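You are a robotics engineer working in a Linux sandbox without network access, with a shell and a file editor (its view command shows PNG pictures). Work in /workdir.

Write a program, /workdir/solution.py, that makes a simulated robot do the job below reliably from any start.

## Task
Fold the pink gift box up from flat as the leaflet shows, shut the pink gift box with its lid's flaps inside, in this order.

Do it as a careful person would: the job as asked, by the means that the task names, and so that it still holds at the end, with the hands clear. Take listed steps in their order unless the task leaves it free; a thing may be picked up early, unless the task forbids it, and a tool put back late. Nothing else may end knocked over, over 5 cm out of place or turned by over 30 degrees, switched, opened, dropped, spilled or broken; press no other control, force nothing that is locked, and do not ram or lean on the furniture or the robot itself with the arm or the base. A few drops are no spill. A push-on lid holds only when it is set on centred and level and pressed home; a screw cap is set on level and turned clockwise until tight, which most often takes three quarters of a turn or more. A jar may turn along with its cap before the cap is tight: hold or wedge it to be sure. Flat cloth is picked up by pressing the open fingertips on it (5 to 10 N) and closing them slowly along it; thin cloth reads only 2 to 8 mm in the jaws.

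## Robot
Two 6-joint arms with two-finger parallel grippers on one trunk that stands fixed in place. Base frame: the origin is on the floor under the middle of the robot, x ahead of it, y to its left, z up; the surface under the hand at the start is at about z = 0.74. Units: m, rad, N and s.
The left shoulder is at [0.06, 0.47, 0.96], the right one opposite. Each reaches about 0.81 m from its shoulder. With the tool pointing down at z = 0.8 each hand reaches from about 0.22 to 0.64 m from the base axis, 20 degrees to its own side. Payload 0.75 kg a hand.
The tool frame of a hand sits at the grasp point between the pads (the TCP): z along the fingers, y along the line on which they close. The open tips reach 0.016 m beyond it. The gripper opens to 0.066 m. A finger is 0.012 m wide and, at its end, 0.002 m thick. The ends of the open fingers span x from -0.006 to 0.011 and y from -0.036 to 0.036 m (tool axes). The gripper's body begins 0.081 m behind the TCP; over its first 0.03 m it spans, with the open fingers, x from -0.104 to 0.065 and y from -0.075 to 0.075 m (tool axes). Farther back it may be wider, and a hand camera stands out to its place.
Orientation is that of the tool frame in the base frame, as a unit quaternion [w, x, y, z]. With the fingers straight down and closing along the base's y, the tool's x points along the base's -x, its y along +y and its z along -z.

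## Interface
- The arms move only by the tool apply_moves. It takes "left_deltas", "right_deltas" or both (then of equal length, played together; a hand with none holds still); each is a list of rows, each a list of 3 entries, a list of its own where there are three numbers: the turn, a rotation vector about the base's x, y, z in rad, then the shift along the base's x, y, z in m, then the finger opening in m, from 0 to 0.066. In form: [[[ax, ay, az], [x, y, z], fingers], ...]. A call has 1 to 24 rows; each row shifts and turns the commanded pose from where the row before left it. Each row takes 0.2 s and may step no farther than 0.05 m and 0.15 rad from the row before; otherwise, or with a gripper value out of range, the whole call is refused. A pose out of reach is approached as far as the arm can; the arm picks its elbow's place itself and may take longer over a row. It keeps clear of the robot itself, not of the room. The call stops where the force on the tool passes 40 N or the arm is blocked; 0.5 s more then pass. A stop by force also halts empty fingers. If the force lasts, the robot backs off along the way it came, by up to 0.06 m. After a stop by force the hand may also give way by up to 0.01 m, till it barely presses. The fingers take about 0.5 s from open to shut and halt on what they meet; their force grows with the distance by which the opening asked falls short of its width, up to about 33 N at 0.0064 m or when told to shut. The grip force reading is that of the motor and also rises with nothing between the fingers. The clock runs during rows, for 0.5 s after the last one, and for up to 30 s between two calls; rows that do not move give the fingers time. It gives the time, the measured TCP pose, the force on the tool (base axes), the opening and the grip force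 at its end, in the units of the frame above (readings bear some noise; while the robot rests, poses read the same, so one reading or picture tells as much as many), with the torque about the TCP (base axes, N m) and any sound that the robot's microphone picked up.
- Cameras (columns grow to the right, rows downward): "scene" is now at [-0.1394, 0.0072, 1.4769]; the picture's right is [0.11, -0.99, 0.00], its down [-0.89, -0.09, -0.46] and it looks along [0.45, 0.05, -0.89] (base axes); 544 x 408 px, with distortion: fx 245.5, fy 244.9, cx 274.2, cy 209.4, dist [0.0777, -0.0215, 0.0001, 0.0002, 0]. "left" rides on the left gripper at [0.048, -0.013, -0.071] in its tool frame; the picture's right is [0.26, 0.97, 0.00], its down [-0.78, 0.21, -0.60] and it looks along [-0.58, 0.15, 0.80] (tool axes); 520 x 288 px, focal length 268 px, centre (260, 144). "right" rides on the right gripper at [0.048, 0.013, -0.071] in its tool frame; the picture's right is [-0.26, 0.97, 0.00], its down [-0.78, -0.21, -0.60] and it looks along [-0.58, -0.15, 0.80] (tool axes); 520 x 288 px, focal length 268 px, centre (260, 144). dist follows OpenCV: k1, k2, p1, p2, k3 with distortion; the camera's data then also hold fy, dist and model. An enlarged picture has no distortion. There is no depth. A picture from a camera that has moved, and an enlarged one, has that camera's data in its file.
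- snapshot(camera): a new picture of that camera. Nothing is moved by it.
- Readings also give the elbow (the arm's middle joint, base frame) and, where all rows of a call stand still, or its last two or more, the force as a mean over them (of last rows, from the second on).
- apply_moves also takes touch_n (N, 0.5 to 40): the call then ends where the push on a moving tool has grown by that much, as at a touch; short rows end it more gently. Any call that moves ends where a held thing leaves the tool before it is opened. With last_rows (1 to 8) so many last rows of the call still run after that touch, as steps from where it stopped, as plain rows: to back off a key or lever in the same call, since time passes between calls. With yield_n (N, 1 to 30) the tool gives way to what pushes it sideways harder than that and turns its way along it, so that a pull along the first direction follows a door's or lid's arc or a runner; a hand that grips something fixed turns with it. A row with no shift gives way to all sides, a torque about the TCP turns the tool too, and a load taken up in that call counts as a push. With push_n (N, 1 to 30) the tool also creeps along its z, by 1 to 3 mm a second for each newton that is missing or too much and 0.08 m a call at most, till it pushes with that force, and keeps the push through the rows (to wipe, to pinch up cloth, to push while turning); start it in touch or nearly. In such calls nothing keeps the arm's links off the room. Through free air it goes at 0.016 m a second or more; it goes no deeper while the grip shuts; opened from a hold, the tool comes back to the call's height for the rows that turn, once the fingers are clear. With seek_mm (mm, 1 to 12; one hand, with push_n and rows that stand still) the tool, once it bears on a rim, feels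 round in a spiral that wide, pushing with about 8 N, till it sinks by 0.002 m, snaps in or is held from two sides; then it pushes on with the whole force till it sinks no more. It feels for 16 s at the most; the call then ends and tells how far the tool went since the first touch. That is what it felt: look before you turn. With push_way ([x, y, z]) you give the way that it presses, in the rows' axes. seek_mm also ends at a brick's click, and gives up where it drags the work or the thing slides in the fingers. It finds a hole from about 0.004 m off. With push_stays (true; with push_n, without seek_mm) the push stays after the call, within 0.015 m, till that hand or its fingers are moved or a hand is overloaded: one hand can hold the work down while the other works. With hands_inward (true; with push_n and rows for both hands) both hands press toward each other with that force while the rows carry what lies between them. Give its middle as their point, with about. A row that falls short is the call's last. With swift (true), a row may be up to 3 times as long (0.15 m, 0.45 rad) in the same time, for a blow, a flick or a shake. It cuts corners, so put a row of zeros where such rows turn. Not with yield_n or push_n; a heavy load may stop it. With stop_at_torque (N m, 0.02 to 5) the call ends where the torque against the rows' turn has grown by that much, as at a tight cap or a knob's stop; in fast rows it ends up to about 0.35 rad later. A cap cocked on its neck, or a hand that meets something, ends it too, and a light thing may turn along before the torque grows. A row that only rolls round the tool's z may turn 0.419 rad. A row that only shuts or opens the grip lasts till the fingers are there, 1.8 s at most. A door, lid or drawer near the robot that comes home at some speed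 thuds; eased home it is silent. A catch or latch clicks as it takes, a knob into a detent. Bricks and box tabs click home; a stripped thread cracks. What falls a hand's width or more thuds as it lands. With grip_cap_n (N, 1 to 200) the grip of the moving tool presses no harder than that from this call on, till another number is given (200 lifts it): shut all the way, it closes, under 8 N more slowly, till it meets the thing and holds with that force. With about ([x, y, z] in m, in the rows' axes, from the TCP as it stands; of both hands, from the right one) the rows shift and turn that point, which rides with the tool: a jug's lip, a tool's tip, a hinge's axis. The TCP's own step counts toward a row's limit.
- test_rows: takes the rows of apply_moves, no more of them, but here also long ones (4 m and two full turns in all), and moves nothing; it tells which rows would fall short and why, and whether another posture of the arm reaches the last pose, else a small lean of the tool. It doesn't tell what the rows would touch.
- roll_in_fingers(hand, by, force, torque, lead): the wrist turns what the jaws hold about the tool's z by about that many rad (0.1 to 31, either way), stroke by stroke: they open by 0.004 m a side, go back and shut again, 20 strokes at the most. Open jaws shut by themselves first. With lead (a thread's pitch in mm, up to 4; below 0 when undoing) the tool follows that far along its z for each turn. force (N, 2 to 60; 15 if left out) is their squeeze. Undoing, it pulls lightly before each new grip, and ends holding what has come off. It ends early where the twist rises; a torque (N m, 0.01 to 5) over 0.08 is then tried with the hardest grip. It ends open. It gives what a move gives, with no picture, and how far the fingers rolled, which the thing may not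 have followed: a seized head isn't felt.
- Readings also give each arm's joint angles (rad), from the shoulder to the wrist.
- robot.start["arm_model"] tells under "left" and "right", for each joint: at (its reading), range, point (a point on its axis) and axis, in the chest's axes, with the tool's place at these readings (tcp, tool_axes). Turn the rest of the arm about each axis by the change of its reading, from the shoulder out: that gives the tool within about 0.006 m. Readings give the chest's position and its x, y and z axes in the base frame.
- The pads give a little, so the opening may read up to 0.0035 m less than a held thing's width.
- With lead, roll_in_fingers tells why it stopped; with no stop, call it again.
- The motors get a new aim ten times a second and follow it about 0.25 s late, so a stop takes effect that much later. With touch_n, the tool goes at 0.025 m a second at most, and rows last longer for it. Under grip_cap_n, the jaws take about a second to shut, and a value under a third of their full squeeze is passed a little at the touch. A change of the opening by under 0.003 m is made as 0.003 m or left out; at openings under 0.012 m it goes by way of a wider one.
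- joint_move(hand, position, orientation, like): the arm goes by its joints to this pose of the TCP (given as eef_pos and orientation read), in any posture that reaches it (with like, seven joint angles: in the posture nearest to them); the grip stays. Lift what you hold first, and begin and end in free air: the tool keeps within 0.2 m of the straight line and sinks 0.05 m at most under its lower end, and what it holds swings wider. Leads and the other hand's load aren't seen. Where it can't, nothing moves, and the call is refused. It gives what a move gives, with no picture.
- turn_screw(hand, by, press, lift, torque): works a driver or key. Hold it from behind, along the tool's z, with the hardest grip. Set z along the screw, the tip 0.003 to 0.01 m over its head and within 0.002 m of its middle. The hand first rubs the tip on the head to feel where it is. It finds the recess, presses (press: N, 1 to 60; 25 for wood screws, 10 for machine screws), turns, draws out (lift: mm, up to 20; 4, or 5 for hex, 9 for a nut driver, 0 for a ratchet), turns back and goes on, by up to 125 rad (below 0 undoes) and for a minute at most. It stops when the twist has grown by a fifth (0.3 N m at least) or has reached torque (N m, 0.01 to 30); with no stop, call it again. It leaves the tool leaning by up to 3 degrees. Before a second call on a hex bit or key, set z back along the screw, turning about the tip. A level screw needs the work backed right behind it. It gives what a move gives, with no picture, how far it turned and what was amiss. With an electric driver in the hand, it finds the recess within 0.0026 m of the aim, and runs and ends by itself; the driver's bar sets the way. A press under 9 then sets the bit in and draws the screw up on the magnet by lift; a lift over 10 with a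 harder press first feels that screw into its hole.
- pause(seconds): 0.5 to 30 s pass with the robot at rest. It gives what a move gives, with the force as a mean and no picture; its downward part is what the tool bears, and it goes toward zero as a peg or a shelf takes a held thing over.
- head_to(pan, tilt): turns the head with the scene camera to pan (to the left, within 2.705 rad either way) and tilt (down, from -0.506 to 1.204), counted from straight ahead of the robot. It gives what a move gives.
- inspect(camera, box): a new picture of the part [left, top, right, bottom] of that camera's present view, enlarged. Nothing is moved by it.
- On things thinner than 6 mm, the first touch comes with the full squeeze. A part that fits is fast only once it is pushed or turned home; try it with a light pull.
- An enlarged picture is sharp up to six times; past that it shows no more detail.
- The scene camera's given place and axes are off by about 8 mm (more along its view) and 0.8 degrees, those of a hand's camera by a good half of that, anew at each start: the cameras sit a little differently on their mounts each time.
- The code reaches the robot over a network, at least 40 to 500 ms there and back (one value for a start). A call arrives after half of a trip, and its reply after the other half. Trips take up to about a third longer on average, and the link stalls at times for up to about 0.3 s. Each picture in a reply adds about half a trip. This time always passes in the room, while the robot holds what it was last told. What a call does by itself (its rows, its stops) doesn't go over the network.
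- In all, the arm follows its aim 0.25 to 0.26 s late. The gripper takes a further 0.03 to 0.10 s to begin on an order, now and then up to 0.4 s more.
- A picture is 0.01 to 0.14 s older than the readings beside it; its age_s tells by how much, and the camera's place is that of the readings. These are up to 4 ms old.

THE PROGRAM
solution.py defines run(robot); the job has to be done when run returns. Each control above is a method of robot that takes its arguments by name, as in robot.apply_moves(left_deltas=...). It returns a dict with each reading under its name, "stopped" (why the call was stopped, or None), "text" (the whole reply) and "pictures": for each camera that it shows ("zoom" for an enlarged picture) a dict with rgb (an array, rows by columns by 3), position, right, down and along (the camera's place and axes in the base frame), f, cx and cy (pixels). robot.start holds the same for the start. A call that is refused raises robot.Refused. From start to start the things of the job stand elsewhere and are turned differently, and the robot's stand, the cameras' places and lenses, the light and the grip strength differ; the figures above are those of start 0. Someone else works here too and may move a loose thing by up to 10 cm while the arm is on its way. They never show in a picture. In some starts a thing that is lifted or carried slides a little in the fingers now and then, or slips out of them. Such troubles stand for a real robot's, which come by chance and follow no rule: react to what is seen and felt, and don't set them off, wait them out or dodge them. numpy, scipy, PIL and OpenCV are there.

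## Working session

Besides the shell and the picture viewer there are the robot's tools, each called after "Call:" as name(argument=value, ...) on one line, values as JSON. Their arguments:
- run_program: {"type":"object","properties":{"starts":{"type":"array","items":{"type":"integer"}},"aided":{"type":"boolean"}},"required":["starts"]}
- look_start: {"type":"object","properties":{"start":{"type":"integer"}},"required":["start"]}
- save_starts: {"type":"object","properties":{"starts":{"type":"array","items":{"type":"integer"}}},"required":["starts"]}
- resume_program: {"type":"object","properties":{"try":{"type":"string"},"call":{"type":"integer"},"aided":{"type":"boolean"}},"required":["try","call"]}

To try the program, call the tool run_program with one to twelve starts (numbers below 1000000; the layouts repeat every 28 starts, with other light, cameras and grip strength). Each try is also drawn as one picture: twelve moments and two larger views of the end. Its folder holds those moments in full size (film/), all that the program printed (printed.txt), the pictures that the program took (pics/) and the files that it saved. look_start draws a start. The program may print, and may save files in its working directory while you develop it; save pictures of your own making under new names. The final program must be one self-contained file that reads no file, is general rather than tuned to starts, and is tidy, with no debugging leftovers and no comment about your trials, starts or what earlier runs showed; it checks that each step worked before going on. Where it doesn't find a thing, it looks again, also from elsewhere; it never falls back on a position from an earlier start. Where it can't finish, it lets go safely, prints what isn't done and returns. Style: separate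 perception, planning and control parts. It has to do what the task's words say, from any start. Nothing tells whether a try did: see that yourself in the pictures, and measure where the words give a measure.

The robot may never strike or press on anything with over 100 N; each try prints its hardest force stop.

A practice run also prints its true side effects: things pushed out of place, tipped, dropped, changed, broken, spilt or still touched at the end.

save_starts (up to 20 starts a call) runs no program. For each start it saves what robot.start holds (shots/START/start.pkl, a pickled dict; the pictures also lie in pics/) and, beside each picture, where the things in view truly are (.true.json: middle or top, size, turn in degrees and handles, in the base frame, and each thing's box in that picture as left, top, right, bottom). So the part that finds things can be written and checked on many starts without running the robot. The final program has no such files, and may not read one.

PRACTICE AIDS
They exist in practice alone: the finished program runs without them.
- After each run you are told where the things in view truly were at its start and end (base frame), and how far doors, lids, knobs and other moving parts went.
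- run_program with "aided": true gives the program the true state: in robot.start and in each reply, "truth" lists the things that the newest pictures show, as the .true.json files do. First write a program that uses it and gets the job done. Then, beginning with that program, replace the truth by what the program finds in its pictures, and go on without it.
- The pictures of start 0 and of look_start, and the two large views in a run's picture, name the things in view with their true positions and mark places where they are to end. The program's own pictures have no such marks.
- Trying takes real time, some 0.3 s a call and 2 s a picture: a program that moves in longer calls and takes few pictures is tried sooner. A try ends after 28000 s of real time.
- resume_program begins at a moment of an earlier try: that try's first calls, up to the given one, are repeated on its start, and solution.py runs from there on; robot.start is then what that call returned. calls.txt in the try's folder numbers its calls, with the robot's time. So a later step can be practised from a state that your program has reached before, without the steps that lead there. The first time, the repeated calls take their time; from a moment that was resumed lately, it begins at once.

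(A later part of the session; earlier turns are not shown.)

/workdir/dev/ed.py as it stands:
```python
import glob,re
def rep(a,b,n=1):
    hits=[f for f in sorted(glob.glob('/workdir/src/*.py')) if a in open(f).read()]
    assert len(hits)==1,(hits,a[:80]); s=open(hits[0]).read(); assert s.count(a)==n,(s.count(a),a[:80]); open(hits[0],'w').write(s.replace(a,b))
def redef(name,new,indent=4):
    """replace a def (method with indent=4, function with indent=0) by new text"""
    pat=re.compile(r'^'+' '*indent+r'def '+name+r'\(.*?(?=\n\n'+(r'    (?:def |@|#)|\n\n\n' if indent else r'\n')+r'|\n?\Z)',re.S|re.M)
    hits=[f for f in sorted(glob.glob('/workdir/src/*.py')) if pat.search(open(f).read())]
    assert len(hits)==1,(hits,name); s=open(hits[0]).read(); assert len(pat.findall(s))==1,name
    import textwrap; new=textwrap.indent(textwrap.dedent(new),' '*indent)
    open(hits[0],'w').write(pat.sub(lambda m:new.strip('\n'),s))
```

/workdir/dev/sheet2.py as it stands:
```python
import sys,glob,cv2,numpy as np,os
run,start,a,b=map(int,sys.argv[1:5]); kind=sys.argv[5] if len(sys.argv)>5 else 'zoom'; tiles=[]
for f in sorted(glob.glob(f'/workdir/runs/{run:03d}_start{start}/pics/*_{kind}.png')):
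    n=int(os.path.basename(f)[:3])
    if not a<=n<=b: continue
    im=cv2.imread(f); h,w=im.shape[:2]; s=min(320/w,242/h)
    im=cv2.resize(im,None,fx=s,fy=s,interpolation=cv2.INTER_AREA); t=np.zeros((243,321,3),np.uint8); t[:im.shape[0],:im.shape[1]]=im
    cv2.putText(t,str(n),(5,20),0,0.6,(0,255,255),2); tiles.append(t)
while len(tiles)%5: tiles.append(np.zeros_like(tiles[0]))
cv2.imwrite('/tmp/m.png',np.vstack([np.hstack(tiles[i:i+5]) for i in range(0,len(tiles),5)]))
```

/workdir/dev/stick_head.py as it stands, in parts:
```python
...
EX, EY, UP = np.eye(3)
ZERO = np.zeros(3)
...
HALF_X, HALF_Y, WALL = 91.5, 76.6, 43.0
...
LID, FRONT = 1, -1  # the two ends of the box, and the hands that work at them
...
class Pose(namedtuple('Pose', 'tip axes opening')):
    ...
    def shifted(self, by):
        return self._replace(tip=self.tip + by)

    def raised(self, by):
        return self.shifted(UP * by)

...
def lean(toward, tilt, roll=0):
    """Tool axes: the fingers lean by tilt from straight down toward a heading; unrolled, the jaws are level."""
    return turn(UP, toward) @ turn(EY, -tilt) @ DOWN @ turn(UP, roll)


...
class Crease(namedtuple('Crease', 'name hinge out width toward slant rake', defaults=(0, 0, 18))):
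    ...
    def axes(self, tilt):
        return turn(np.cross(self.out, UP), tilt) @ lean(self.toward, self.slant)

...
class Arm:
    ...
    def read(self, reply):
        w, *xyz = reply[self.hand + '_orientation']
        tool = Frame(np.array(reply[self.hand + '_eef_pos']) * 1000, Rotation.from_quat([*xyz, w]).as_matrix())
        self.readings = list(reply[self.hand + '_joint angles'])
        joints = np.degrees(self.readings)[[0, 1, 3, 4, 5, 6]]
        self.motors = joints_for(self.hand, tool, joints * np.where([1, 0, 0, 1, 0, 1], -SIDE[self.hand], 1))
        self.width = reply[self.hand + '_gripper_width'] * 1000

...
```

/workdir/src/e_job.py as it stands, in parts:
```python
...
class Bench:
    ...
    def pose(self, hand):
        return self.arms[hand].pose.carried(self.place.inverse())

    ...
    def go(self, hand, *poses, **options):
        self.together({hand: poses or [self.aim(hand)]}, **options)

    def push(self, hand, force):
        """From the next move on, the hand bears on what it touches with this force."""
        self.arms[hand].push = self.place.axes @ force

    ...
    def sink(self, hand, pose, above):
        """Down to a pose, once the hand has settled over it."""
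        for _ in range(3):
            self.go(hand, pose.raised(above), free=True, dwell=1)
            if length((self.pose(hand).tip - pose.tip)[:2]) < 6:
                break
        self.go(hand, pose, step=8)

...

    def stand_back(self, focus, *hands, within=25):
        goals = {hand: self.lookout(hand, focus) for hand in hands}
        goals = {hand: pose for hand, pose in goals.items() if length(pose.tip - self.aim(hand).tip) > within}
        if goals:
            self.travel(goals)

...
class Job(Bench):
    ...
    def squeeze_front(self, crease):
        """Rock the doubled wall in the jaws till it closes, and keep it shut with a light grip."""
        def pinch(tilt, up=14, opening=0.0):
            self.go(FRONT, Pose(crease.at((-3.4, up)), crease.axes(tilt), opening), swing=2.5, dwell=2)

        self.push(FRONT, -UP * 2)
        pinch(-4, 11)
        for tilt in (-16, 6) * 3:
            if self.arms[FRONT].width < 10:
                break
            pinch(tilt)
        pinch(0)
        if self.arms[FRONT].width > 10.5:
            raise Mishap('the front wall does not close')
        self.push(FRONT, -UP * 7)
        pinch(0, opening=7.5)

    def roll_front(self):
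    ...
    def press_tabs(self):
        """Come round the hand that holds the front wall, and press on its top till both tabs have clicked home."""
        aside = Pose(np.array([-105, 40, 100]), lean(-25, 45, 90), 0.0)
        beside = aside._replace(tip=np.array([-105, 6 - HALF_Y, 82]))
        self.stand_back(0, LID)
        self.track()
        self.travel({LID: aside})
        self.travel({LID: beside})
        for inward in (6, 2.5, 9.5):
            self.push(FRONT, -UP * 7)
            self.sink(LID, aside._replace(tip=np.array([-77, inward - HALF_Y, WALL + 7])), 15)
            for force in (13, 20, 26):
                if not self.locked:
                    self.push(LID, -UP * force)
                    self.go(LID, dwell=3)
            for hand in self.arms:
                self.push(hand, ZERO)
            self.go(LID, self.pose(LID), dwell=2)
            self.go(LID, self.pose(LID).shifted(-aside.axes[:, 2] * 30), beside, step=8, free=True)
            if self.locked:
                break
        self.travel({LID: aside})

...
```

```bash
cd /workdir && python3 - <<'E'
exec(open('/workdir/dev/ed.py').read())
rep('''            self.push(FRONT, -UP * 7)
            self.sink(LID, aside._replace(tip=np.array([-77, inward - HALF_Y, WALL + 7])), 15)
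''','''            self.sink(LID, aside._replace(tip=np.array([-70, inward - HALF_Y, WALL + 7])), 15)
''')
rep('''            for hand in self.arms:
                self.push(hand, ZERO)
            self.go(LID, self.pose(LID), dwell=2)
            self.go(LID, self.pose(LID).shifted(-aside.axes[:, 2] * 30), beside, step=8, free=True)
''','''            self.twist_loose(LID, [lean(-25, 45, 105), lean(-25, 45, 55), lean(-25, 58, 65), aside.axes])
            self.go(LID, beside, step=8, free=True)
''')
rep('''    def stand_back(self, focus, *hands, within=25):
''','''    def twist_loose(self, hand, twists):
        """Lift fingertips that may have dug into the card, and turn them through these axes till they are free."""
        self.push(hand, ZERO)
        self.go(hand, self.pose(hand), dwell=2)
        above = self.pose(hand).raised(22)
        for _ in range(3):
            self.go(hand, above, *[above._replace(axes=axes) for axes in twists], step=6, swing=5, dwell=1)
            if self.pose(hand).tip[2] > above.tip[2] - 6:
                break

    def stand_back(self, focus, *hands, within=25):
''')
E
sed -n '/def press_tabs/,/^    def flatten/p' src/e_job.py; timeout 500 python3 dev/dry.py | tail; python3 - <<'E'
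for s in (133,134):
    L=[l.split() for l in open(f'/workdir/runs/107_start{s}/calls.txt')]
    print(' '.join(f"{L[i][0]}:{L[i][3][:3]}{float(L[i][1])-float(L[i-1][1]):.1f}" for i in range(34,100)))
E
python3 dev/sheet2.py 107 133 40 135
```

```text
    def press_tabs(self):
        """Come round the hand that holds the front wall, and press on its top till both tabs have clicked home."""
        aside = Pose(np.array([-105, 40, 100]), lean(-25, 45, 90), 0.0)
        beside = aside._replace(tip=np.array([-105, 6 - HALF_Y, 82]))
        self.stand_back(0, LID)
        self.track()
        self.travel({LID: aside})
        self.travel({LID: beside})
        for inward in (6, 2.5, 9.5):
            self.sink(LID, aside._replace(tip=np.array([-70, inward - HALF_Y, WALL + 7])), 15)
            for force in (13, 20, 26):
                if not self.locked:
                    self.push(LID, -UP * force)
                    self.go(LID, dwell=3)
            self.twist_loose(LID, [lean(-25, 45, 105), lean(-25, 45, 55), lean(-25, 58, 65), aside.axes])
            self.go(LID, beside, step=8, free=True)
            if self.locked:
                break
        self.travel({LID: aside})

    def flatten_wing(self, flank):
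rolling the front wall in | box=2@travel:163/come:167/bend_front_over:483[lfinger]
raising the wings | q4=15@dip_beside:218/take:368/start_pair:407
raising the lid's flap | plate=7@let_go:236/carry:324/bring:276
raising the back wall | plate=6@shut_on_card:227/gfa:246/carry:322
calls 406 t 857
35:sna0.3 36:app2.4 37:sna0.2 38:app4.1 39:sna0.2 40:app4.5 41:app4.1 42:sna0.3 43:app3.6 44:sna0.2 45:app4.5 46:app2.9 47:ins0.3 48:app7.3 49:ins0.3 50:sna0.5 51:sna0.4 52:app4.7 53:ins0.2 54:app1.4 55:app1.3 56:app2.7 57:app1.3 58:app1.3 59:app1.4 60:app1.3 61:joi1.0 62:joi0.9 63:app2.1 64:ins0.2 65:sna0.6 66:sna0.4 67:app6.3 68:ins0.2 69:app1.8 70:app1.3 71:app2.7 72:ins0.3 73:app2.2 74:ins0.2 75:app2.0 76:ins0.2 77:app2.1 78:ins0.2 79:app1.4 80:app1.7 81:ins0.2 82:app2.5 83:ins0.2 84:app1.7 85:app1.4 86:app1.9 87:ins0.2 88:app1.8 89:ins0.3 90:app1.8 91:ins0.2 92:app1.8 93:ins0.2 94:app1.3 95:app1.7 96:ins0.2 97:app4.5 98:ins0.2 99:app1.5 100:app1.2
35:sna0.2 36:app2.6 37:sna0.1 38:app4.1 39:sna0.1 40:app4.7 41:app4.1 42:sna0.2 43:app3.5 44:sna0.3 45:app4.4 46:app2.9 47:ins0.1 48:app7.4 49:ins0.1 50:sna0.6 51:sna0.3 52:app4.7 53:ins0.2 54:app1.6 55:app1.3 56:app3.4 57:ins0.1 58:app2.5 59:ins0.1 60:app2.2 61:ins0.2 62:app2.1 63:ins0.2 64:app1.5 65:app1.7 66:ins0.2 67:app2.8 68:ins0.1 69:app1.6 70:app1.3 71:app2.2 72:ins0.2 73:app1.7 74:ins0.2 75:app1.8 76:ins0.2 77:app1.7 78:ins0.2 79:app1.5 80:app1.7 81:ins0.2 82:app4.5 83:ins0.1 84:app1.6 85:app1.1 86:app1.4 87:app1.9 88:ins0.2 89:app1.5 90:app0.9 91:app1.9 92:app1.1 93:app3.7 94:app2.5 95:app1.7 96:app1.7 97:app3.9 98:ins0.2 99:app1.6 100:app1.1
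```

View /tmp/m.png

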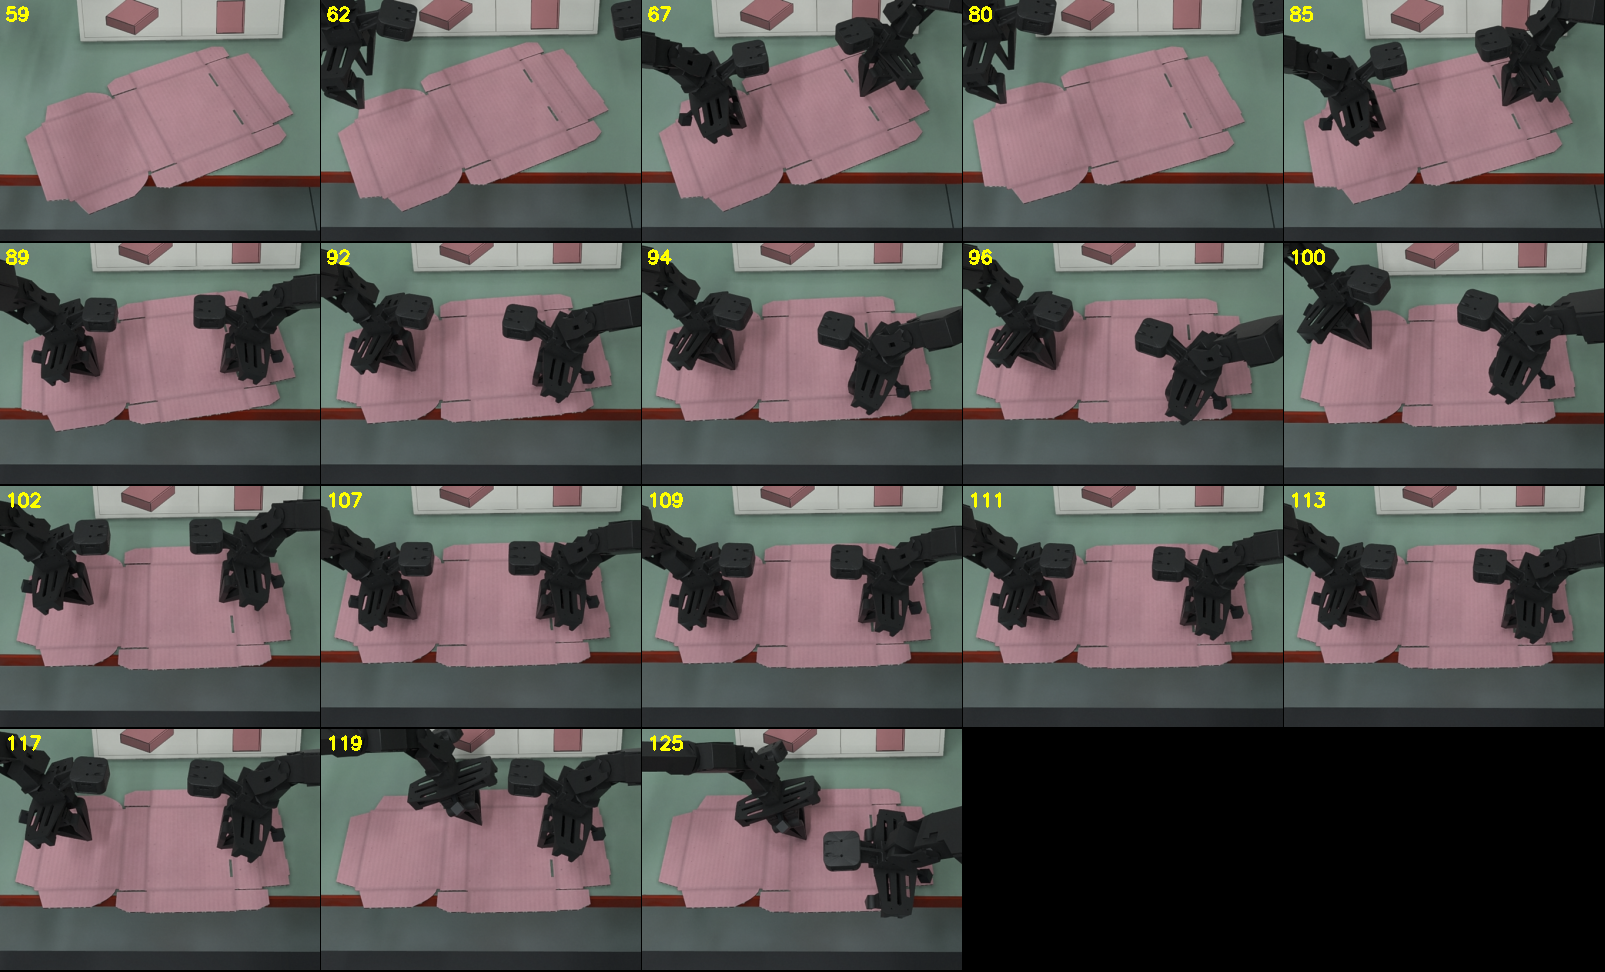

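```bash
cd /workdir && dev/mk until=wings
```

```text
(no output)
```

Call:
run_program(starts=[126,131,114,116,129,132,124,130], aided=true)

```text
start 126: the program ran to its end; ended at 593 s after 319 calls; force stops 0; side effects: none; picture: runs/117_start126/film.png
truly, at the start (base frame, m): pink gift box middle [0.463, -0.054, 0.741], turned 3.0 degrees; pink gift box left front ear middle [0.355, -0.16, 0.741], turned to -0.0 degrees (shut 90.0, open 0.0); pink gift box inner wall middle [0.471, -0.201, 0.741], turned to 0.0 degrees (shut 90.0, open 0.0); pink gift box wall top middle [0.469, -0.177, 0.741], turned to -0.0 degrees (shut 90.0, open 0.0); pink gift box front wall middle [0.468, -0.152, 0.741], turned to -0.0 degrees (shut 90.0, open 0.0); pink gift box left lid wing middle [0.349, 0.134, 0.741], turned to 0.0 degrees (shut 90.0, open 0.0); pink gift box left side middle [0.35, -0.06, 0.741], turned to 0.0 degrees (shut 90.0, open 0.0); pink gift box left back ear middle [0.344, 0.037, 0.741], turned to 0.0 degrees (shut 90.0, open 0.0); pink gift box lid middle [0.452, 0.137, 0.741], turned to 0.0 degrees (shut 90.0, open 0.0); pink gift box right front ear middle [0.581, -0.148, 0.741], turned to -0.0 degrees (shut 90.0, open 0.0); pink gift box back wall middle [0.457, 0.044, 0.741], turned to -0.0 degrees (shut 90.0, open 0.0); pink gift box lid flap middle [0.447, 0.225, 0.741], turned to 0.0 degrees (shut 90.0, open 0.0); pink gift box right side middle [0.576, -0.048, 0.741], turned to 0.0 degrees (shut 90.0, open 0.0); pink gift box right lid wing middle [0.555, 0.146, 0.741], turned to 0.0 degrees (shut 90.0, open 0.0); pink gift box right back ear middle [0.57, 0.05, 0.741], turned to 0.0 degrees (shut 90.0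, open 0.0)
truly, at the end (base frame, m): pink gift box middle [0.424, -0.035, 0.741], turned 4.0 degrees; pink gift box lid middle [0.411, 0.155, 0.742], turned to -0.0 degrees (shut 90.0, open 0.0); pink gift box left lid wing middle [0.308, 0.151, 0.742], turned to 0.2 degrees (shut 90.0, open 0.0); pink gift box lid flap middle [0.405, 0.244, 0.742], turned to 0.5 degrees (shut 90.0, open 0.0); pink gift box left back ear middle [0.351, 0.036, 0.763], turned to 82.5 degrees (shut 90.0, open 0.0); pink gift box back wall middle [0.417, 0.063, 0.742], turned to 0.0 degrees (shut 90.0, open 0.0); pink gift box right lid wing middle [0.514, 0.165, 0.742], turned to 1.1 degrees (shut 90.0, open 0.0); pink gift box right back ear middle [0.485, 0.046, 0.762], turned to 81.0 degrees (shut 90.0, open 0.0); pink gift box wall top middle [0.428, -0.109, 0.785], turned to 80.0 degrees (shut 90.0, open 0.0); pink gift box left side middle [0.332, -0.041, 0.763], turned to 88.6 degrees (shut 90.0, open 0.0); pink gift box left front ear middle [0.364, -0.113, 0.764], turned to 89.5 degrees (shut 90.0, open 0.0); pink gift box front wall middle [0.429, -0.112, 0.763], turned to 89.4 degrees (shut 90.0, open 0.0); pink gift box inner wall middle [0.428, -0.105, 0.765], turned to 98.9 degrees (shut 90.0, open 0.0); pink gift box right side middle [0.514, -0.029, 0.763], turned to 91.6 degrees (shut 90.0, open 0.0); leaflet middle [0.741, 0.016, 0.873], turned -88.0 degrees; blue vent cap middle [0.495, 0.56, 0.748], turned -90.0 degrees
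truly, parts that move: pink gift box left front ear turns from 90 (shut) to 0 (open) degrees: -0 at the start, -0.2 to 153.6 on the way, 89.5 at the end; pink gift box inner wall turns from 90 (shut) to 0 (open) degrees: 0 at the start, 0 to 113.1 on the way, 98.9 at the end; pink gift box wall top turns from 90 (shut) to 0 (open) degrees: -0 at the start, -0.2 to 98.4 on the way, 80 at the end; pink gift box front wall turns from 90 (shut) to 0 (open) degrees: -0 at the start, -1.9 to 91.5 on the way, 89.4 at the end; pink gift box left lid wing turns from 90 (shut) to 0 (open) degrees: 0 at the start, -1.4 to 0.3 on the way, 0.2 at the end; pink gift box left side turns from 90 (shut) to 0 (open) degrees: 0 at the start, 0 to 134.2 on the way, 88.6 at the end; pink gift box left back ear turns from 90 (shut) to 0 (open) degrees: 0 at the start, 0 to 150.5 on the way, 82.5 at the end; pink gift box lid turns from 90 (shut) to 0 (open) degrees: 0 at the start, -0.2 to 12.3 on the way, -0 at the end

start 131: the program ran to its end; ended at 594 s after 333 calls; force stops 0; side effects: none; picture: runs/117_start131/film.png
truly, at the start (base frame, m): pink gift box middle [0.454, -0.096, 0.741], turned -11.0 degrees; pink gift box inner wall middle [0.426, -0.241, 0.741], turned to -0.0 degrees (shut 90.0, open 0.0); pink gift box wall top middle [0.43, -0.217, 0.741], turned to -0.0 degrees (shut 90.0, open 0.0); pink gift box front wall middle [0.435, -0.192, 0.741], turned to -0.0 degrees (shut 90.0, open 0.0); pink gift box left front ear middle [0.324, -0.172, 0.741], turned to 0.0 degrees (shut 90.0, open 0.0); pink gift box left back ear middle [0.363, 0.022, 0.741], turned to 0.0 degrees (shut 90.0, open 0.0); pink gift box left lid wing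 middle [0.391, 0.114, 0.741], turned to 0.0 degrees (shut 90.0, open 0.0); pink gift box left side middle [0.343, -0.074, 0.741], turned to 0.0 degrees (shut 90.0, open 0.0); pink gift box right front ear middle [0.546, -0.216, 0.741], turned to -0.0 degrees (shut 90.0, open 0.0); pink gift box back wall middle [0.474, 0.0, 0.741], turned to -0.0 degrees (shut 90.0, open 0.0); pink gift box lid middle [0.492, 0.092, 0.741], turned to 0.0 degrees (shut 90.0, open 0.0); pink gift box right side middle [0.565, -0.118, 0.741], turned to 0.0 degrees (shut 90.0, open 0.0); pink gift box lid flap middle [0.509, 0.178, 0.741], turned to 0.0 degrees (shut 90.0, open 0.0); pink gift box right lid wing middle [0.594, 0.074, 0.741], turned to 0.0 degrees (shut 90.0, open 0.0); pink gift box right back ear middle [0.584, -0.022, 0.741], turned to 0.0 degrees (shut 90.0, open 0.0); leaflet middle [0.736, 0.019, 0.873], turned -94.0 degrees
truly, at the end (base frame, m): pink gift box middle [0.417, -0.035, 0.742], turned -1.0 degrees; pink gift box lid middle [0.418, 0.157, 0.742], turned to 0.0 degrees (shut 90.0, open 0.0); pink gift box left lid wing middle [0.315, 0.16, 0.742], turned to 0.0 degrees (shut 90.0, open 0.0); pink gift box lid flap middle [0.419, 0.245, 0.742], turned to 0.5 degrees (shut 90.0, open 0.0); pink gift box left back ear middle [0.35, 0.042, 0.763], turned to 83.0 degrees (shut 90.0, open 0.0); pink gift box back wall middle [0.418, 0.064, 0.742], turned to -0.0 degrees (shut 90.0, open 0.0); pink gift box right back ear middle [0.484, 0.041, 0.763], turned to 82.9 degrees (shut 90.0, open 0.0); pink gift box right lid wing middle [0.522, 0.159, 0.742], turned to 1.1 degrees (shut 90.0, open 0.0); pink gift box left side middle [0.325, -0.034, 0.763],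 turned to 88.7 degrees (shut 90.0, open 0.0); pink gift box wall top middle [0.416, -0.108, 0.785], turned to 80.6 degrees (shut 90.0, open 0.0); pink gift box front wall middle [0.416, -0.111, 0.763], turned to 89.4 degrees (shut 90.0, open 0.0); pink gift box left front ear middle [0.351, -0.107, 0.764], turned to 89.5 degrees (shut 90.0, open 0.0); pink gift box inner wall middle [0.416, -0.104, 0.764], turned to 98.3 degrees (shut 90.0, open 0.0); pink gift box right side middle [0.508, -0.035, 0.763], turned to 90.7 degrees (shut 90.0, open 0.0); leaflet middle [0.736, 0.019, 0.873], turned -94.0 degrees; blue vent cap middle [0.495, 0.51, 0.748], turned -90.0 degrees
truly, parts that move: pink gift box inner wall turns from 90 (shut) to 0 (open) degrees: -0 at the start, -0 to 114.8 on the way, 98.3 at the end; pink gift box wall top turns from 90 (shut) to 0 (open) degrees: -0 at the start, -0.2 to 97.7 on the way, 80.6 at the end; pink gift box front wall turns from 90 (shut) to 0 (open) degrees: -0 at the start, -1.9 to 91 on the way, 89.4 at the end; pink gift box left front ear turns from 90 (shut) to 0 (open) degrees: 0 at the start, -0.1 to 152.6 on the way, 89.5 at the end; pink gift box left back ear turns from 90 (shut) to 0 (open) degrees: 0 at the start, 0 to 151.9 on the way, 83 at the end; pink gift box left lid wing turns from 90 (shut) to 0 (open) degrees: 0 at the start, -1.5 to 0.4 on the way, 0 at the end; pink gift box left side turns from 90 (shut) to 0 (open) degrees: 0 at the start, 0 to 133.8 on the way, 88.7 at the end; pink gift box right front ear turns from 90 (shut) to 0 (open) degrees: -0 at the start, -0.6 to 150.3 on the way, 89.6 at the end

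start 114: the program ran to its end; ended at 544 s after 312 calls; force stops 0; side effects: none; picture: runs/117_start114/film.png
truly, at the start (base frame, m): pink gift box middle [0.483, -0.078, 0.741], turned -177.0 degrees; pink gift box right lid wing middle [0.39, -0.278, 0.741], turned to 0.0 degrees (shut 90.0, open 0.0); pink gift box right back ear middle [0.375, -0.182, 0.741], turned to 0.0 degrees (shut 90.0, open 0.0); pink gift box lid middle [0.493, -0.269, 0.741], turned to 0.0 degrees (shut 90.0, open 0.0); pink gift box back wall middle [0.488, -0.176, 0.741], turned to -0.0 degrees (shut 90.0, open 0.0); pink gift box lid flap middle [0.498, -0.358, 0.741], turned to 0.0 degrees (shut 90.0, open 0.0); pink gift box right front ear middle [0.364, 0.016, 0.741], turned to -0.0 degrees (shut 90.0, open 0.0); pink gift box right side middle [0.37, -0.084, 0.741], turned to 0.0 degrees (shut 90.0, open 0.0); pink gift box left lid wing middle [0.596, -0.267, 0.741], turned to 0.0 degrees (shut 90.0, open 0.0); pink gift box left back ear middle [0.601, -0.17, 0.741], turned to 0.0 degrees (shut 90.0, open 0.0); pink gift box inner wall middle [0.475, 0.069, 0.741], turned to 0.0 degrees (shut 90.0, open 0.0); pink gift box wall top middle [0.476, 0.045, 0.741], turned to -0.0 degrees (shut 90.0, open 0.0); pink gift box front wall middle [0.477, 0.02, 0.741], turned to -0.0 degrees (shut 90.0, open 0.0); pink gift box left side middle [0.596, -0.072, 0.741], turned to 0.0 degrees (shut 90.0, open 0.0); leaflet middle [0.725, -0.051, 0.873], turned -85.0 degrees; pink gift box left front ear middle [0.59, 0.028, 0.741], turned to -0.0 degrees (shut 90.0, open 0.0)
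truly, at the end (base frame, m): pink gift box middle [0.421, 0.045, 0.742], turned 177.0 degrees; pink gift box lid middle [0.412, -0.147, 0.741], turned to 0.0 degrees (shut 90.0, open 0.0); pink gift box right lid wing middle [0.308, -0.144, 0.741], turned to -0.0 degrees (shut 90.0, open 0.0); pink gift box lid flap middle [0.407, -0.235, 0.742], turned to 0.4 degrees (shut 90.0, open 0.0); pink gift box right back ear middle [0.35, -0.028, 0.763], turned to 82.8 degrees (shut 90.0, open 0.0); pink gift box back wall middle [0.416, -0.054, 0.742], turned to -0.0 degrees (shut 90.0, open 0.0); pink gift box left lid wing middle [0.515, -0.154, 0.742], turned to 1.1 degrees (shut 90.0, open 0.0); pink gift box left back ear middle [0.484, -0.036, 0.762], turned to 80.0 degrees (shut 90.0, open 0.0); pink gift box wall top middle [0.425, 0.118, 0.785], turned to 80.7 degrees (shut 90.0, open 0.0); pink gift box right side middle [0.329, 0.049, 0.763], turned to 88.6 degrees (shut 90.0, open 0.0); pink gift box right front ear middle [0.36, 0.121, 0.764], turned to 89.5 degrees (shut 90.0, open 0.0); blue vent cap middle [0.495, 0.51, 0.748], turned -90.0 degrees; pink gift box front wall middle [0.425, 0.121, 0.763], turned to 89.4 degrees (shut 90.0, open 0.0); pink gift box inner wall middle [0.425, 0.114, 0.764], turned to 98.2 degrees (shut 90.0, open 0.0); pink gift box left side middle [0.512, 0.04, 0.763], turned to 91.1 degrees (shut 90.0, open 0.0); refill bottle middle [0.585, 0.51, 0.767], turned -90.0 degrees
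truly, parts that move: pink gift box right lid wing turns from 90 (shut) to 0 (open) degrees: 0 at the start, -1.5 to 0.4 on the way, -0 at the end; pink gift box right back ear turns from 90 (shut) to 0 (open) degrees: 0 at the start, 0 to 151.6 on the way, 82.8 at the end; pink gift box lid turns from 90 (shut) to 0 (open) degrees: 0 at the start, -0.3 to 11.4 on the way, 0 at the end; pink gift box back wall turns from 90 (shut) to 0 (open) degrees: -0 at the start, -5.3 to 5 on the way, -0 at the end; pink gift box lid flap turns from 90 (shut) to 0 (open) degrees: 0 at the start, 0 to 0.5 on the way, 0.4 at the end; pink gift box right front ear turns from 90 (shut) to 0 (open) degrees: -0 at the start, -0.2 to 154.3 on the way, 89.5 at the end; pink gift box right side turns from 90 (shut) to 0 (open) degrees: 0 at the start, 0 to 134.1 on the way, 88.6 at the end; pink gift box left lid wing turns from 90 (shut) to 0 (open) degrees: 0 at the start, 0 to 14.1 on the way, 1.1 at the end

start 116: the program ran to its end; ended at 585 s after 327 calls; force stops 0; side effects: none; picture: runs/117_start116/film.png
truly, at the start (base frame, m): pink gift box middle [0.491, -0.042, 0.741], turned 4.0 degrees; pink gift box left front ear middle [0.385, -0.15, 0.741], turned to -0.0 degrees (shut 90.0, open 0.0); pink gift box inner wall middle [0.501, -0.189, 0.741], turned to 0.0 degrees (shut 90.0, open 0.0); pink gift box wall top middle [0.5, -0.165, 0.741], turned to -0.0 degrees (shut 90.0, open 0.0); pink gift box front wall middle [0.498, -0.14, 0.741], turned to -0.0 degrees (shut 90.0, open 0.0); pink gift box left side middle [0.378, -0.05, 0.741], turned to 0.0 degrees (shut 90.0, open 0.0); pink gift box left lid wing middle [0.374, 0.145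, 0.741], turned to 0.0 degrees (shut 90.0, open 0.0); pink gift box left back ear middle [0.371, 0.048, 0.741], turned to 0.0 degrees (shut 90.0, open 0.0); pink gift box right front ear middle [0.611, -0.134, 0.741], turned to -0.0 degrees (shut 90.0, open 0.0); pink gift box lid middle [0.477, 0.149, 0.741], turned to 0.0 degrees (shut 90.0, open 0.0); pink gift box right side middle [0.604, -0.034, 0.741], turned to 0.0 degrees (shut 90.0, open 0.0); pink gift box back wall middle [0.484, 0.056, 0.741], turned to -0.0 degrees (shut 90.0, open 0.0); pink gift box lid flap middle [0.471, 0.237, 0.741], turned to 0.0 degrees (shut 90.0, open 0.0); pink gift box right back ear middle [0.597, 0.064, 0.741], turned to 0.0 degrees (shut 90.0, open 0.0)
truly, at the end (base frame, m): pink gift box middle [0.425, -0.037, 0.741], turned 3.0 degrees; pink gift box lid middle [0.416, 0.154, 0.742], turned to -0.0 degrees (shut 90.0, open 0.0); pink gift box left lid wing middle [0.313, 0.153, 0.742], turned to 0.1 degrees (shut 90.0, open 0.0); pink gift box lid flap middle [0.412, 0.243, 0.742], turned to 0.4 degrees (shut 90.0, open 0.0); pink gift box left back ear middle [0.354, 0.037, 0.763], turned to 82.7 degrees (shut 90.0, open 0.0); pink gift box back wall middle [0.42, 0.062, 0.742], turned to 0.0 degrees (shut 90.0, open 0.0); pink gift box right lid wing middle [0.519, 0.162, 0.742], turned to 1.1 degrees (shut 90.0, open 0.0); pink gift box right back ear middle [0.488, 0.043, 0.762], turned to 81.7 degrees (shut 90.0, open 0.0); pink gift box left side middle [0.333, -0.041, 0.763], turned to 88.6 degrees (shut 90.0, open 0.0); pink gift box wall top middle [0.428, -0.11, 0.785], turned to 79.8 degrees (shut 90.0, open 0.0); pink gift box left front ear middle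 [0.363, -0.113, 0.764], turned to 89.5 degrees (shut 90.0, open 0.0); pink gift box front wall middle [0.428, -0.113, 0.763], turned to 89.4 degrees (shut 90.0, open 0.0); pink gift box inner wall middle [0.428, -0.106, 0.765], turned to 99.1 degrees (shut 90.0, open 0.0); pink gift box right side middle [0.516, -0.033, 0.763], turned to 91.3 degrees (shut 90.0, open 0.0); leaflet middle [0.747, 0.009, 0.873], turned -90.0 degrees; blue vent cap middle [0.495, 0.56, 0.748], turned -90.0 degrees
truly, parts that move: pink gift box left front ear turns from 90 (shut) to 0 (open) degrees: -0 at the start, -0.1 to 154.1 on the way, 89.5 at the end; pink gift box inner wall turns from 90 (shut) to 0 (open) degrees: 0 at the start, 0 to 110.8 on the way, 99.1 at the end; pink gift box wall top turns from 90 (shut) to 0 (open) degrees: -0 at the start, -0.3 to 98.3 on the way, 79.8 at the end; pink gift box front wall turns from 90 (shut) to 0 (open) degrees: -0 at the start, -2.3 to 91.5 on the way, 89.4 at the end; pink gift box left side turns from 90 (shut) to 0 (open) degrees: 0 at the start, 0 to 133.8 on the way, 88.6 at the end; pink gift box left lid wing turns from 90 (shut) to 0 (open) degrees: 0 at the start, -1.5 to 0.3 on the way, 0.1 at the end; pink gift box left back ear turns from 90 (shut) to 0 (open) degrees: 0 at the start, 0 to 151.2 on the way, 82.7 at the end; pink gift box right front ear turns from 90 (shut) to 0 (open) degrees: -0 at the start, -0.9 to 148.8 on the way, 89.6 at the end

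start 129: the program ran to its end; ended at 664 s after 350 calls; force stops 0; side effects: none; picture: runs/117_start129/film.png
truly, at the start (base frame, m): pink gift box middle [0.453, 0.046, 0.741], turned -170.0 degrees; pink gift box inner wall middle [0.427, 0.192, 0.741], turned to -0.0 degrees (shut 90.0, open 0.0); pink gift box wall top middle [0.431, 0.168, 0.741], turned to -0.0 degrees (shut 90.0, open 0.0); pink gift box front wall middle [0.436, 0.143, 0.741], turned to -0.0 degrees (shut 90.0, open 0.0); pink gift box right front ear middle [0.324, 0.125, 0.741], turned to 0.0 degrees (shut 90.0, open 0.0); pink gift box right back ear middle [0.359, -0.07, 0.741], turned to 0.0 degrees (shut 90.0, open 0.0); pink gift box right lid wing middle [0.386, -0.163, 0.741], turned to 0.0 degrees (shut 90.0, open 0.0); pink gift box right side middle [0.342, 0.026, 0.741], turned to 0.0 degrees (shut 90.0, open 0.0); pink gift box left front ear middle [0.546, 0.165, 0.741], turned to -0.0 degrees (shut 90.0, open 0.0); pink gift box lid middle [0.487, -0.142, 0.741], turned to 0.0 degrees (shut 90.0, open 0.0); pink gift box back wall middle [0.471, -0.05, 0.741], turned to -0.0 degrees (shut 90.0, open 0.0); pink gift box left side middle [0.564, 0.066, 0.741], turned to 0.0 degrees (shut 90.0, open 0.0); pink gift box lid flap middle [0.503, -0.229, 0.741], turned to 0.0 degrees (shut 90.0, open 0.0); leaflet middle [0.712, 0.114, 0.873], turned -93.0 degrees; pink gift box left lid wing middle [0.589, -0.126, 0.741], turned to 0.0 degrees (shut 90.0, open 0.0); pink gift box left back ear middle [0.581, -0.03, 0.741], turned to 0.0 degrees (shut 90.0, open 0.0)
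truly, at the end (base frame, m): pink gift box middle [0.39, -0.044, 0.742], turned -178.0 degrees; pink gift box lid flap middle [0.397, -0.323, 0.742], turned to 0.4 degrees (shut 90.0, open 0.0); pink gift box wall top middle [0.388, 0.03, 0.784], turned to 90.8 degrees (shut 90.0, open 0.0); pink gift box front wall middle [0.387, 0.033, 0.763], turned to 89.3 degrees (shut 90.0, open 0.0); pink gift box inner wall middle [0.388, 0.026, 0.763], turned to 88.2 degrees (shut 90.0, open 0.0); pink gift box lid middle [0.395, -0.235, 0.742], turned to 0.0 degrees (shut 90.0, open 0.0); pink gift box right front ear middle [0.323, 0.028, 0.763], turned to 89.5 degrees (shut 90.0, open 0.0); pink gift box right lid wing middle [0.292, -0.241, 0.742], turned to 0.4 degrees (shut 90.0, open 0.0); pink gift box left lid wing middle [0.498, -0.235, 0.742], turned to 1.1 degrees (shut 90.0, open 0.0); pink gift box back wall middle [0.392, -0.142, 0.742], turned to -0.0 degrees (shut 90.0, open 0.0); pink gift box left side middle [0.481, -0.041, 0.763], turned to 89.2 degrees (shut 90.0, open 0.0); pink gift box right side middle [0.298, -0.046, 0.763], turned to 89.2 degrees (shut 90.0, open 0.0); pink gift box right back ear middle [0.324, -0.122, 0.763], turned to 83.1 degrees (shut 90.0, open 0.0); pink gift box left back ear middle [0.459, -0.118, 0.763], turned to 83.9 degrees (shut 90.0, open 0.0); leaflet middle [0.712, 0.114, 0.873], turned -93.0 degrees; blue vent cap middle [0.495, 0.56, 0.748], turned -90.0 degrees
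truly, parts that move: pink gift box inner wall turns from 90 (shut) to 0 (open) degrees: -0 at the start, -0 to 110.4 on the way, 88.2 at the end; pink gift box wall top turns from 90 (shut) to 0 (open) degrees: -0 at the start, -0.2 to 98.6 on the way, 90.8 at the end; pink gift box front wall turns from 90 (shut) to 0 (open) degrees: -0 at the start, -1.2 to 91.1 on the way, 89.3 at the end; pink gift box right front ear turns from 90 (shut) to 0 (open) degrees: 0 at the start, -0.4 to 151.1 on the way, 89.5 at the end; pink gift box right back ear turns from 90 (shut) to 0 (open) degrees: 0 at the start, 0 to 152.1 on the way, 83.1 at the end; pink gift box right lid wing turns from 90 (shut) to 0 (open) degrees: 0 at the start, -1.5 to 0.4 on the way, 0.4 at the end; pink gift box right side turns from 90 (shut) to 0 (open) degrees: 0 at the start, 0 to 133.8 on the way, 89.2 at the end; pink gift box left front ear turns from 90 (shut) to 0 (open) degrees: -0 at the start, -0.6 to 150.2 on the way, 89.5 at the end

start 132: the program ran to its end; ended at 619 s after 313 calls; force stops 0; side effects: none; picture: runs/117_start132/film.png
truly, at the start (base frame, m): pink gift box middle [0.446, -0.005, 0.741], turned 179.0 degrees; pink gift box inner wall middle [0.447, 0.143, 0.741], turned to 0.0 degrees (shut 90.0, open 0.0); pink gift box wall top middle [0.447, 0.118, 0.741], turned to -0.0 degrees (shut 90.0, open 0.0); pink gift box right lid wing middle [0.341, -0.198, 0.741], turned to 0.0 degrees (shut 90.0, open 0.0); pink gift box front wall middle [0.447, 0.094, 0.741], turned to -0.0 degrees (shut 90.0, open 0.0); pink gift box right front ear middle [0.334, 0.097, 0.741], turned to 0.0 degrees (shut 90.0, open 0.0); pink gift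 box lid middle [0.444, -0.196, 0.741], turned to -0.0 degrees (shut 90.0, open 0.0); pink gift box right back ear middle [0.332, -0.101, 0.741], turned to 0.0 degrees (shut 90.0, open 0.0); pink gift box lid flap middle [0.443, -0.285, 0.741], turned to 0.0 degrees (shut 90.0, open 0.0); pink gift box back wall middle [0.445, -0.103, 0.741], turned to -0.0 degrees (shut 90.0, open 0.0); pink gift box right side middle [0.333, -0.004, 0.741], turned to 0.0 degrees (shut 90.0, open 0.0); pink gift box left front ear middle [0.56, 0.094, 0.741], turned to -0.0 degrees (shut 90.0, open 0.0); pink gift box left lid wing middle [0.547, -0.2, 0.741], turned to 0.0 degrees (shut 90.0, open 0.0); pink gift box left side middle [0.559, -0.006, 0.741], turned to 0.0 degrees (shut 90.0, open 0.0); pink gift box left back ear middle [0.558, -0.103, 0.741], turned to 0.0 degrees (shut 90.0, open 0.0); leaflet middle [0.727, 0.05, 0.873], turned -87.0 degrees
truly, at the end (base frame, m): pink gift box middle [0.409, 0.034, 0.742], turned 175.0 degrees; pink gift box lid middle [0.391, -0.156, 0.741], turned to 0.0 degrees (shut 90.0, open 0.0); pink gift box lid flap middle [0.382, -0.244, 0.742], turned to 0.3 degrees (shut 90.0, open 0.0); pink gift box right lid wing middle [0.288, -0.149, 0.741], turned to -0.0 degrees (shut 90.0, open 0.0); pink gift box back wall middle [0.4, -0.063, 0.742], turned to -0.0 degrees (shut 90.0, open 0.0); pink gift box left lid wing middle [0.493, -0.169, 0.744], turned to 8.5 degrees (shut 90.0, open 0.0); pink gift box right back ear middle [0.334, -0.035, 0.763], turned to 83.8 degrees (shut 90.0, open 0.0); pink gift box left back ear middle [0.47, -0.05, 0.763], turned to 77.2 degrees (shut 90.0, open 0.0); pink gift box wall top middle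 [0.416, 0.108, 0.785], turned to 79.9 degrees (shut 90.0, open 0.0); pink gift box right front ear middle [0.352, 0.114, 0.764], turned to 89.5 degrees (shut 90.0, open 0.0); pink gift box right side middle [0.318, 0.043, 0.763], turned to 88.7 degrees (shut 90.0, open 0.0); pink gift box front wall middle [0.416, 0.111, 0.763], turned to 89.4 degrees (shut 90.0, open 0.0); pink gift box left side middle [0.501, 0.026, 0.763], turned to 88.7 degrees (shut 90.0, open 0.0); pink gift box inner wall middle [0.416, 0.104, 0.765], turned to 99.0 degrees (shut 90.0, open 0.0); pink gift box left front ear middle [0.481, 0.101, 0.764], turned to 89.5 degrees (shut 90.0, open 0.0); blue vent cap middle [0.495, 0.56, 0.748], turned -90.0 degrees
truly, parts that move: pink gift box inner wall turns from 90 (shut) to 0 (open) degrees: 0 at the start, 0 to 110.1 on the way, 99 at the end; pink gift box wall top turns from 90 (shut) to 0 (open) degrees: -0 at the start, -0.2 to 81.3 on the way, 79.9 at the end; pink gift box right lid wing turns from 90 (shut) to 0 (open) degrees: 0 at the start, -1.5 to 0.2 on the way, -0 at the end; pink gift box front wall turns from 90 (shut) to 0 (open) degrees: -0 at the start, -1.4 to 91.3 on the way, 89.4 at the end; pink gift box right front ear turns from 90 (shut) to 0 (open) degrees: 0 at the start, -0.2 to 152.6 on the way, 89.5 at the end; pink gift box lid turns from 90 (shut) to 0 (open) degrees: -0 at the start, -0.2 to 11.2 on the way, 0 at the end; pink gift box right back ear turns from 90 (shut) to 0 (open) degrees: 0 at the start, 0 to 152.5 on the way, 83.8 at the end; pink gift box lid flap turns from 90 (shut) to 0 (open) degrees: 0 at the start, 0 to 0.3 on the way, 0.3 at the end

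start 124: the program ran to its end; ended at 563 s after 312 calls; force stops 0; side effects: none; picture: runs/117_start124/film.png
truly, at the start (base frame, m): pink gift box middle [0.474, -0.043, 0.741], turned 18.0 degrees; pink gift box left lid wing middle [0.315, 0.108, 0.741], turned to 0.0 degrees (shut 90.0, open 0.0); pink gift box left back ear middle [0.336, 0.014, 0.741], turned to 0.0 degrees (shut 90.0, open 0.0); pink gift box lid middle [0.414, 0.138, 0.741], turned to 0.0 degrees (shut 90.0, open 0.0); pink gift box back wall middle [0.443, 0.05, 0.741], turned to -0.0 degrees (shut 90.0, open 0.0); pink gift box left side middle [0.367, -0.079, 0.741], turned to 0.0 degrees (shut 90.0, open 0.0); pink gift box lid flap middle [0.386, 0.222, 0.741], turned to 0.0 degrees (shut 90.0, open 0.0); pink gift box left front ear middle [0.399, -0.174, 0.741], turned to -0.0 degrees (shut 90.0, open 0.0); pink gift box right lid wing middle [0.511, 0.173, 0.741], turned to 0.0 degrees (shut 90.0, open 0.0); pink gift box right back ear middle [0.551, 0.085, 0.741], turned to 0.0 degrees (shut 90.0, open 0.0); pink gift box front wall middle [0.505, -0.137, 0.741], turned to -0.0 degrees (shut 90.0, open 0.0); pink gift box right side middle [0.582, -0.008, 0.741], turned to 0.0 degrees (shut 90.0, open 0.0); pink gift box wall top middle [0.513, -0.16, 0.741], turned to 0.0 degrees (shut 90.0, open 0.0); pink gift box inner wall middle [0.521, -0.183, 0.741], turned to 0.0 degrees (shut 90.0, open 0.0); pink gift box right front ear middle [0.613, -0.103, 0.741], turned to 0.0 degrees (shut 90.0, open 0.0); leaflet middle [0.744, 0.044, 0.873], turned -88.0 degrees
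truly, at the end (base frame, m): pink gift box middle [0.427, -0.034, 0.741], turned 4.0 degrees; pink gift box lid middle [0.414, 0.157, 0.742], turned to -0.0 degrees (shut 90.0, open 0.0); pink gift box left lid wing middle [0.31, 0.152, 0.742], turned to -0.0 degrees (shut 90.0, open 0.0); pink gift box lid flap middle [0.408, 0.245, 0.742], turned to 0.4 degrees (shut 90.0, open 0.0); pink gift box left back ear middle [0.354, 0.037, 0.763], turned to 82.1 degrees (shut 90.0, open 0.0); pink gift box back wall middle [0.42, 0.064, 0.742], turned to 0.0 degrees (shut 90.0, open 0.0); pink gift box right back ear middle [0.489, 0.05, 0.762], turned to 73.9 degrees (shut 90.0, open 0.0); pink gift box right lid wing middle [0.517, 0.166, 0.742], turned to 1.1 degrees (shut 90.0, open 0.0); pink gift box left side middle [0.335, -0.041, 0.763], turned to 88.6 degrees (shut 90.0, open 0.0); pink gift box wall top middle [0.432, -0.108, 0.785], turned to 79.9 degrees (shut 90.0, open 0.0); pink gift box left front ear middle [0.367, -0.112, 0.764], turned to 89.5 degrees (shut 90.0, open 0.0); pink gift box front wall middle [0.432, -0.111, 0.763], turned to 89.4 degrees (shut 90.0, open 0.0); pink gift box inner wall middle [0.431, -0.104, 0.765], turned to 99.0 degrees (shut 90.0, open 0.0); pink gift box right side middle [0.518, -0.028, 0.763], turned to 91.1 degrees (shut 90.0, open 0.0); leaflet middle [0.744, 0.044, 0.873], turned -88.0 degrees; blue vent cap middle [0.495, 0.56, 0.748], turned -90.0 degrees
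truly, parts that move: pink gift box left lid wing turns from 90 (shut) to 0 (open) degrees: 0 at the start, -1.5 to 0.4 on the way, -0 at the end; pink gift box left back ear turns from 90 (shut) to 0 (open) degrees: 0 at the start, -0.5 to 150.1 on the way, 82.1 at the end; pink gift box lid turns from 90 (shut) to 0 (open) degrees: 0 at the start, -0.2 to 10.4 on the way, -0 at the end; pink gift box back wall turns from 90 (shut) to 0 (open) degrees: -0 at the start, -2.3 to 5.5 on the way, 0 at the end; pink gift box left side turns from 90 (shut) to 0 (open) degrees: 0 at the start, 0 to 134.5 on the way, 88.6 at the end; pink gift box lid flap turns from 90 (shut) to 0 (open) degrees: 0 at the start, 0 to 0.4 on the way, 0.4 at the end; pink gift box left front ear turns from 90 (shut) to 0 (open) degrees: -0 at the start, -0.5 to 153.4 on the way, 89.5 at the end; pink gift box right lid wing turns from 90 (shut) to 0 (open) degrees: 0 at the start, 0 to 12.5 on the way, 1.1 at the end

start 130: the program ran to its end; ended at 559 s after 317 calls; force stops 0; side effects: none; picture: runs/117_start130/film.png
truly, at the start (base frame, m): pink gift box middle [0.462, -0.069, 0.741], turned 1.0 degrees; pink gift box left lid wing middle [0.357, 0.124, 0.741], turned to 0.0 degrees (shut 90.0, open 0.0); pink gift box left back ear middle [0.348, 0.027, 0.741], turned to 0.0 degrees (shut 90.0, open 0.0); pink gift box lid middle [0.46, 0.122, 0.741], turned to 0.0 degrees (shut 90.0, open 0.0); pink gift box back wall middle [0.461, 0.029, 0.741], turned to -0.0 degrees (shut 90.0, open 0.0); pink gift box lid flap middle [0.459, 0.21, 0.741], turned to 0.0 degrees (shut 90.0, open 0.0); pink gift box left side middle [0.348, -0.071, 0.741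], turned to 0.0 degrees (shut 90.0, open 0.0); pink gift box right lid wing middle [0.563, 0.126, 0.741], turned to 0.0 degrees (shut 90.0, open 0.0); pink gift box inner wall middle [0.463, -0.217, 0.741], turned to 0.0 degrees (shut 90.0, open 0.0); pink gift box right back ear middle [0.574, 0.029, 0.741], turned to 0.0 degrees (shut 90.0, open 0.0); pink gift box wall top middle [0.463, -0.193, 0.741], turned to -0.0 degrees (shut 90.0, open 0.0); pink gift box left front ear middle [0.35, -0.171, 0.741], turned to -0.0 degrees (shut 90.0, open 0.0); pink gift box front wall middle [0.463, -0.168, 0.741], turned to -0.0 degrees (shut 90.0, open 0.0); pink gift box right side middle [0.575, -0.068, 0.741], turned to 0.0 degrees (shut 90.0, open 0.0); pink gift box right front ear middle [0.576, -0.169, 0.741], turned to -0.0 degrees (shut 90.0, open 0.0); leaflet middle [0.741, 0.02, 0.873], turned -90.0 degrees
truly, at the end (base frame, m): pink gift box middle [0.419, -0.045, 0.742], turned -2.0 degrees; pink gift box lid middle [0.426, 0.146, 0.741], turned to 0.0 degrees (shut 90.0, open 0.0); pink gift box left lid wing middle [0.323, 0.152, 0.742], turned to 0.2 degrees (shut 90.0, open 0.0); pink gift box lid flap middle [0.429, 0.234, 0.742], turned to 0.4 degrees (shut 90.0, open 0.0); pink gift box left back ear middle [0.354, 0.033, 0.763], turned to 83.4 degrees (shut 90.0, open 0.0); pink gift box back wall middle [0.423, 0.053, 0.742], turned to -0.0 degrees (shut 90.0, open 0.0); pink gift box right back ear middle [0.489, 0.029, 0.762], turned to 81.0 degrees (shut 90.0, open 0.0); pink gift box right lid wing middle [0.529, 0.145, 0.742], turned to 1.1 degrees (shut 90.0, open 0.0); pink gift box left side middle [0.327, -0.042, 0.763], turned to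 88.8 degrees (shut 90.0, open 0.0); pink gift box wall top middle [0.417, -0.119, 0.785], turned to 81.5 degrees (shut 90.0, open 0.0); pink gift box front wall middle [0.417, -0.122, 0.763], turned to 89.4 degrees (shut 90.0, open 0.0); pink gift box left front ear middle [0.352, -0.116, 0.764], turned to 89.5 degrees (shut 90.0, open 0.0); pink gift box inner wall middle [0.417, -0.115, 0.764], turned to 97.4 degrees (shut 90.0, open 0.0); pink gift box right side middle [0.51, -0.048, 0.763], turned to 91.1 degrees (shut 90.0, open 0.0); leaflet middle [0.741, 0.02, 0.873], turned -90.0 degrees; blue vent cap middle [0.495, 0.56, 0.748], turned -90.0 degrees
truly, parts that move: pink gift box left lid wing turns from 90 (shut) to 0 (open) degrees: 0 at the start, -1.5 to 0.4 on the way, 0.2 at the end; pink gift box left back ear turns from 90 (shut) to 0 (open) degrees: 0 at the start, 0 to 152.7 on the way, 83.4 at the end; pink gift box lid turns from 90 (shut) to 0 (open) degrees: 0 at the start, -0.2 to 11.7 on the way, 0 at the end; pink gift box back wall turns from 90 (shut) to 0 (open) degrees: -0 at the start, -2.7 to 5.3 on the way, -0 at the end; pink gift box lid flap turns from 90 (shut) to 0 (open) degrees: 0 at the start, 0 to 0.5 on the way, 0.4 at the end; pink gift box left side turns from 90 (shut) to 0 (open) degrees: 0 at the start, 0 to 134 on the way, 88.8 at the end; pink gift box right lid wing turns from 90 (shut) to 0 (open) degrees: 0 at the start, 0 to 13.8 on the way, 1.1 at the end; pink gift box inner wall turns from 90 (shut) to 0 (open) degrees: 0 at the start, 0 to 110.4 on the way, 97.4 at the end
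```

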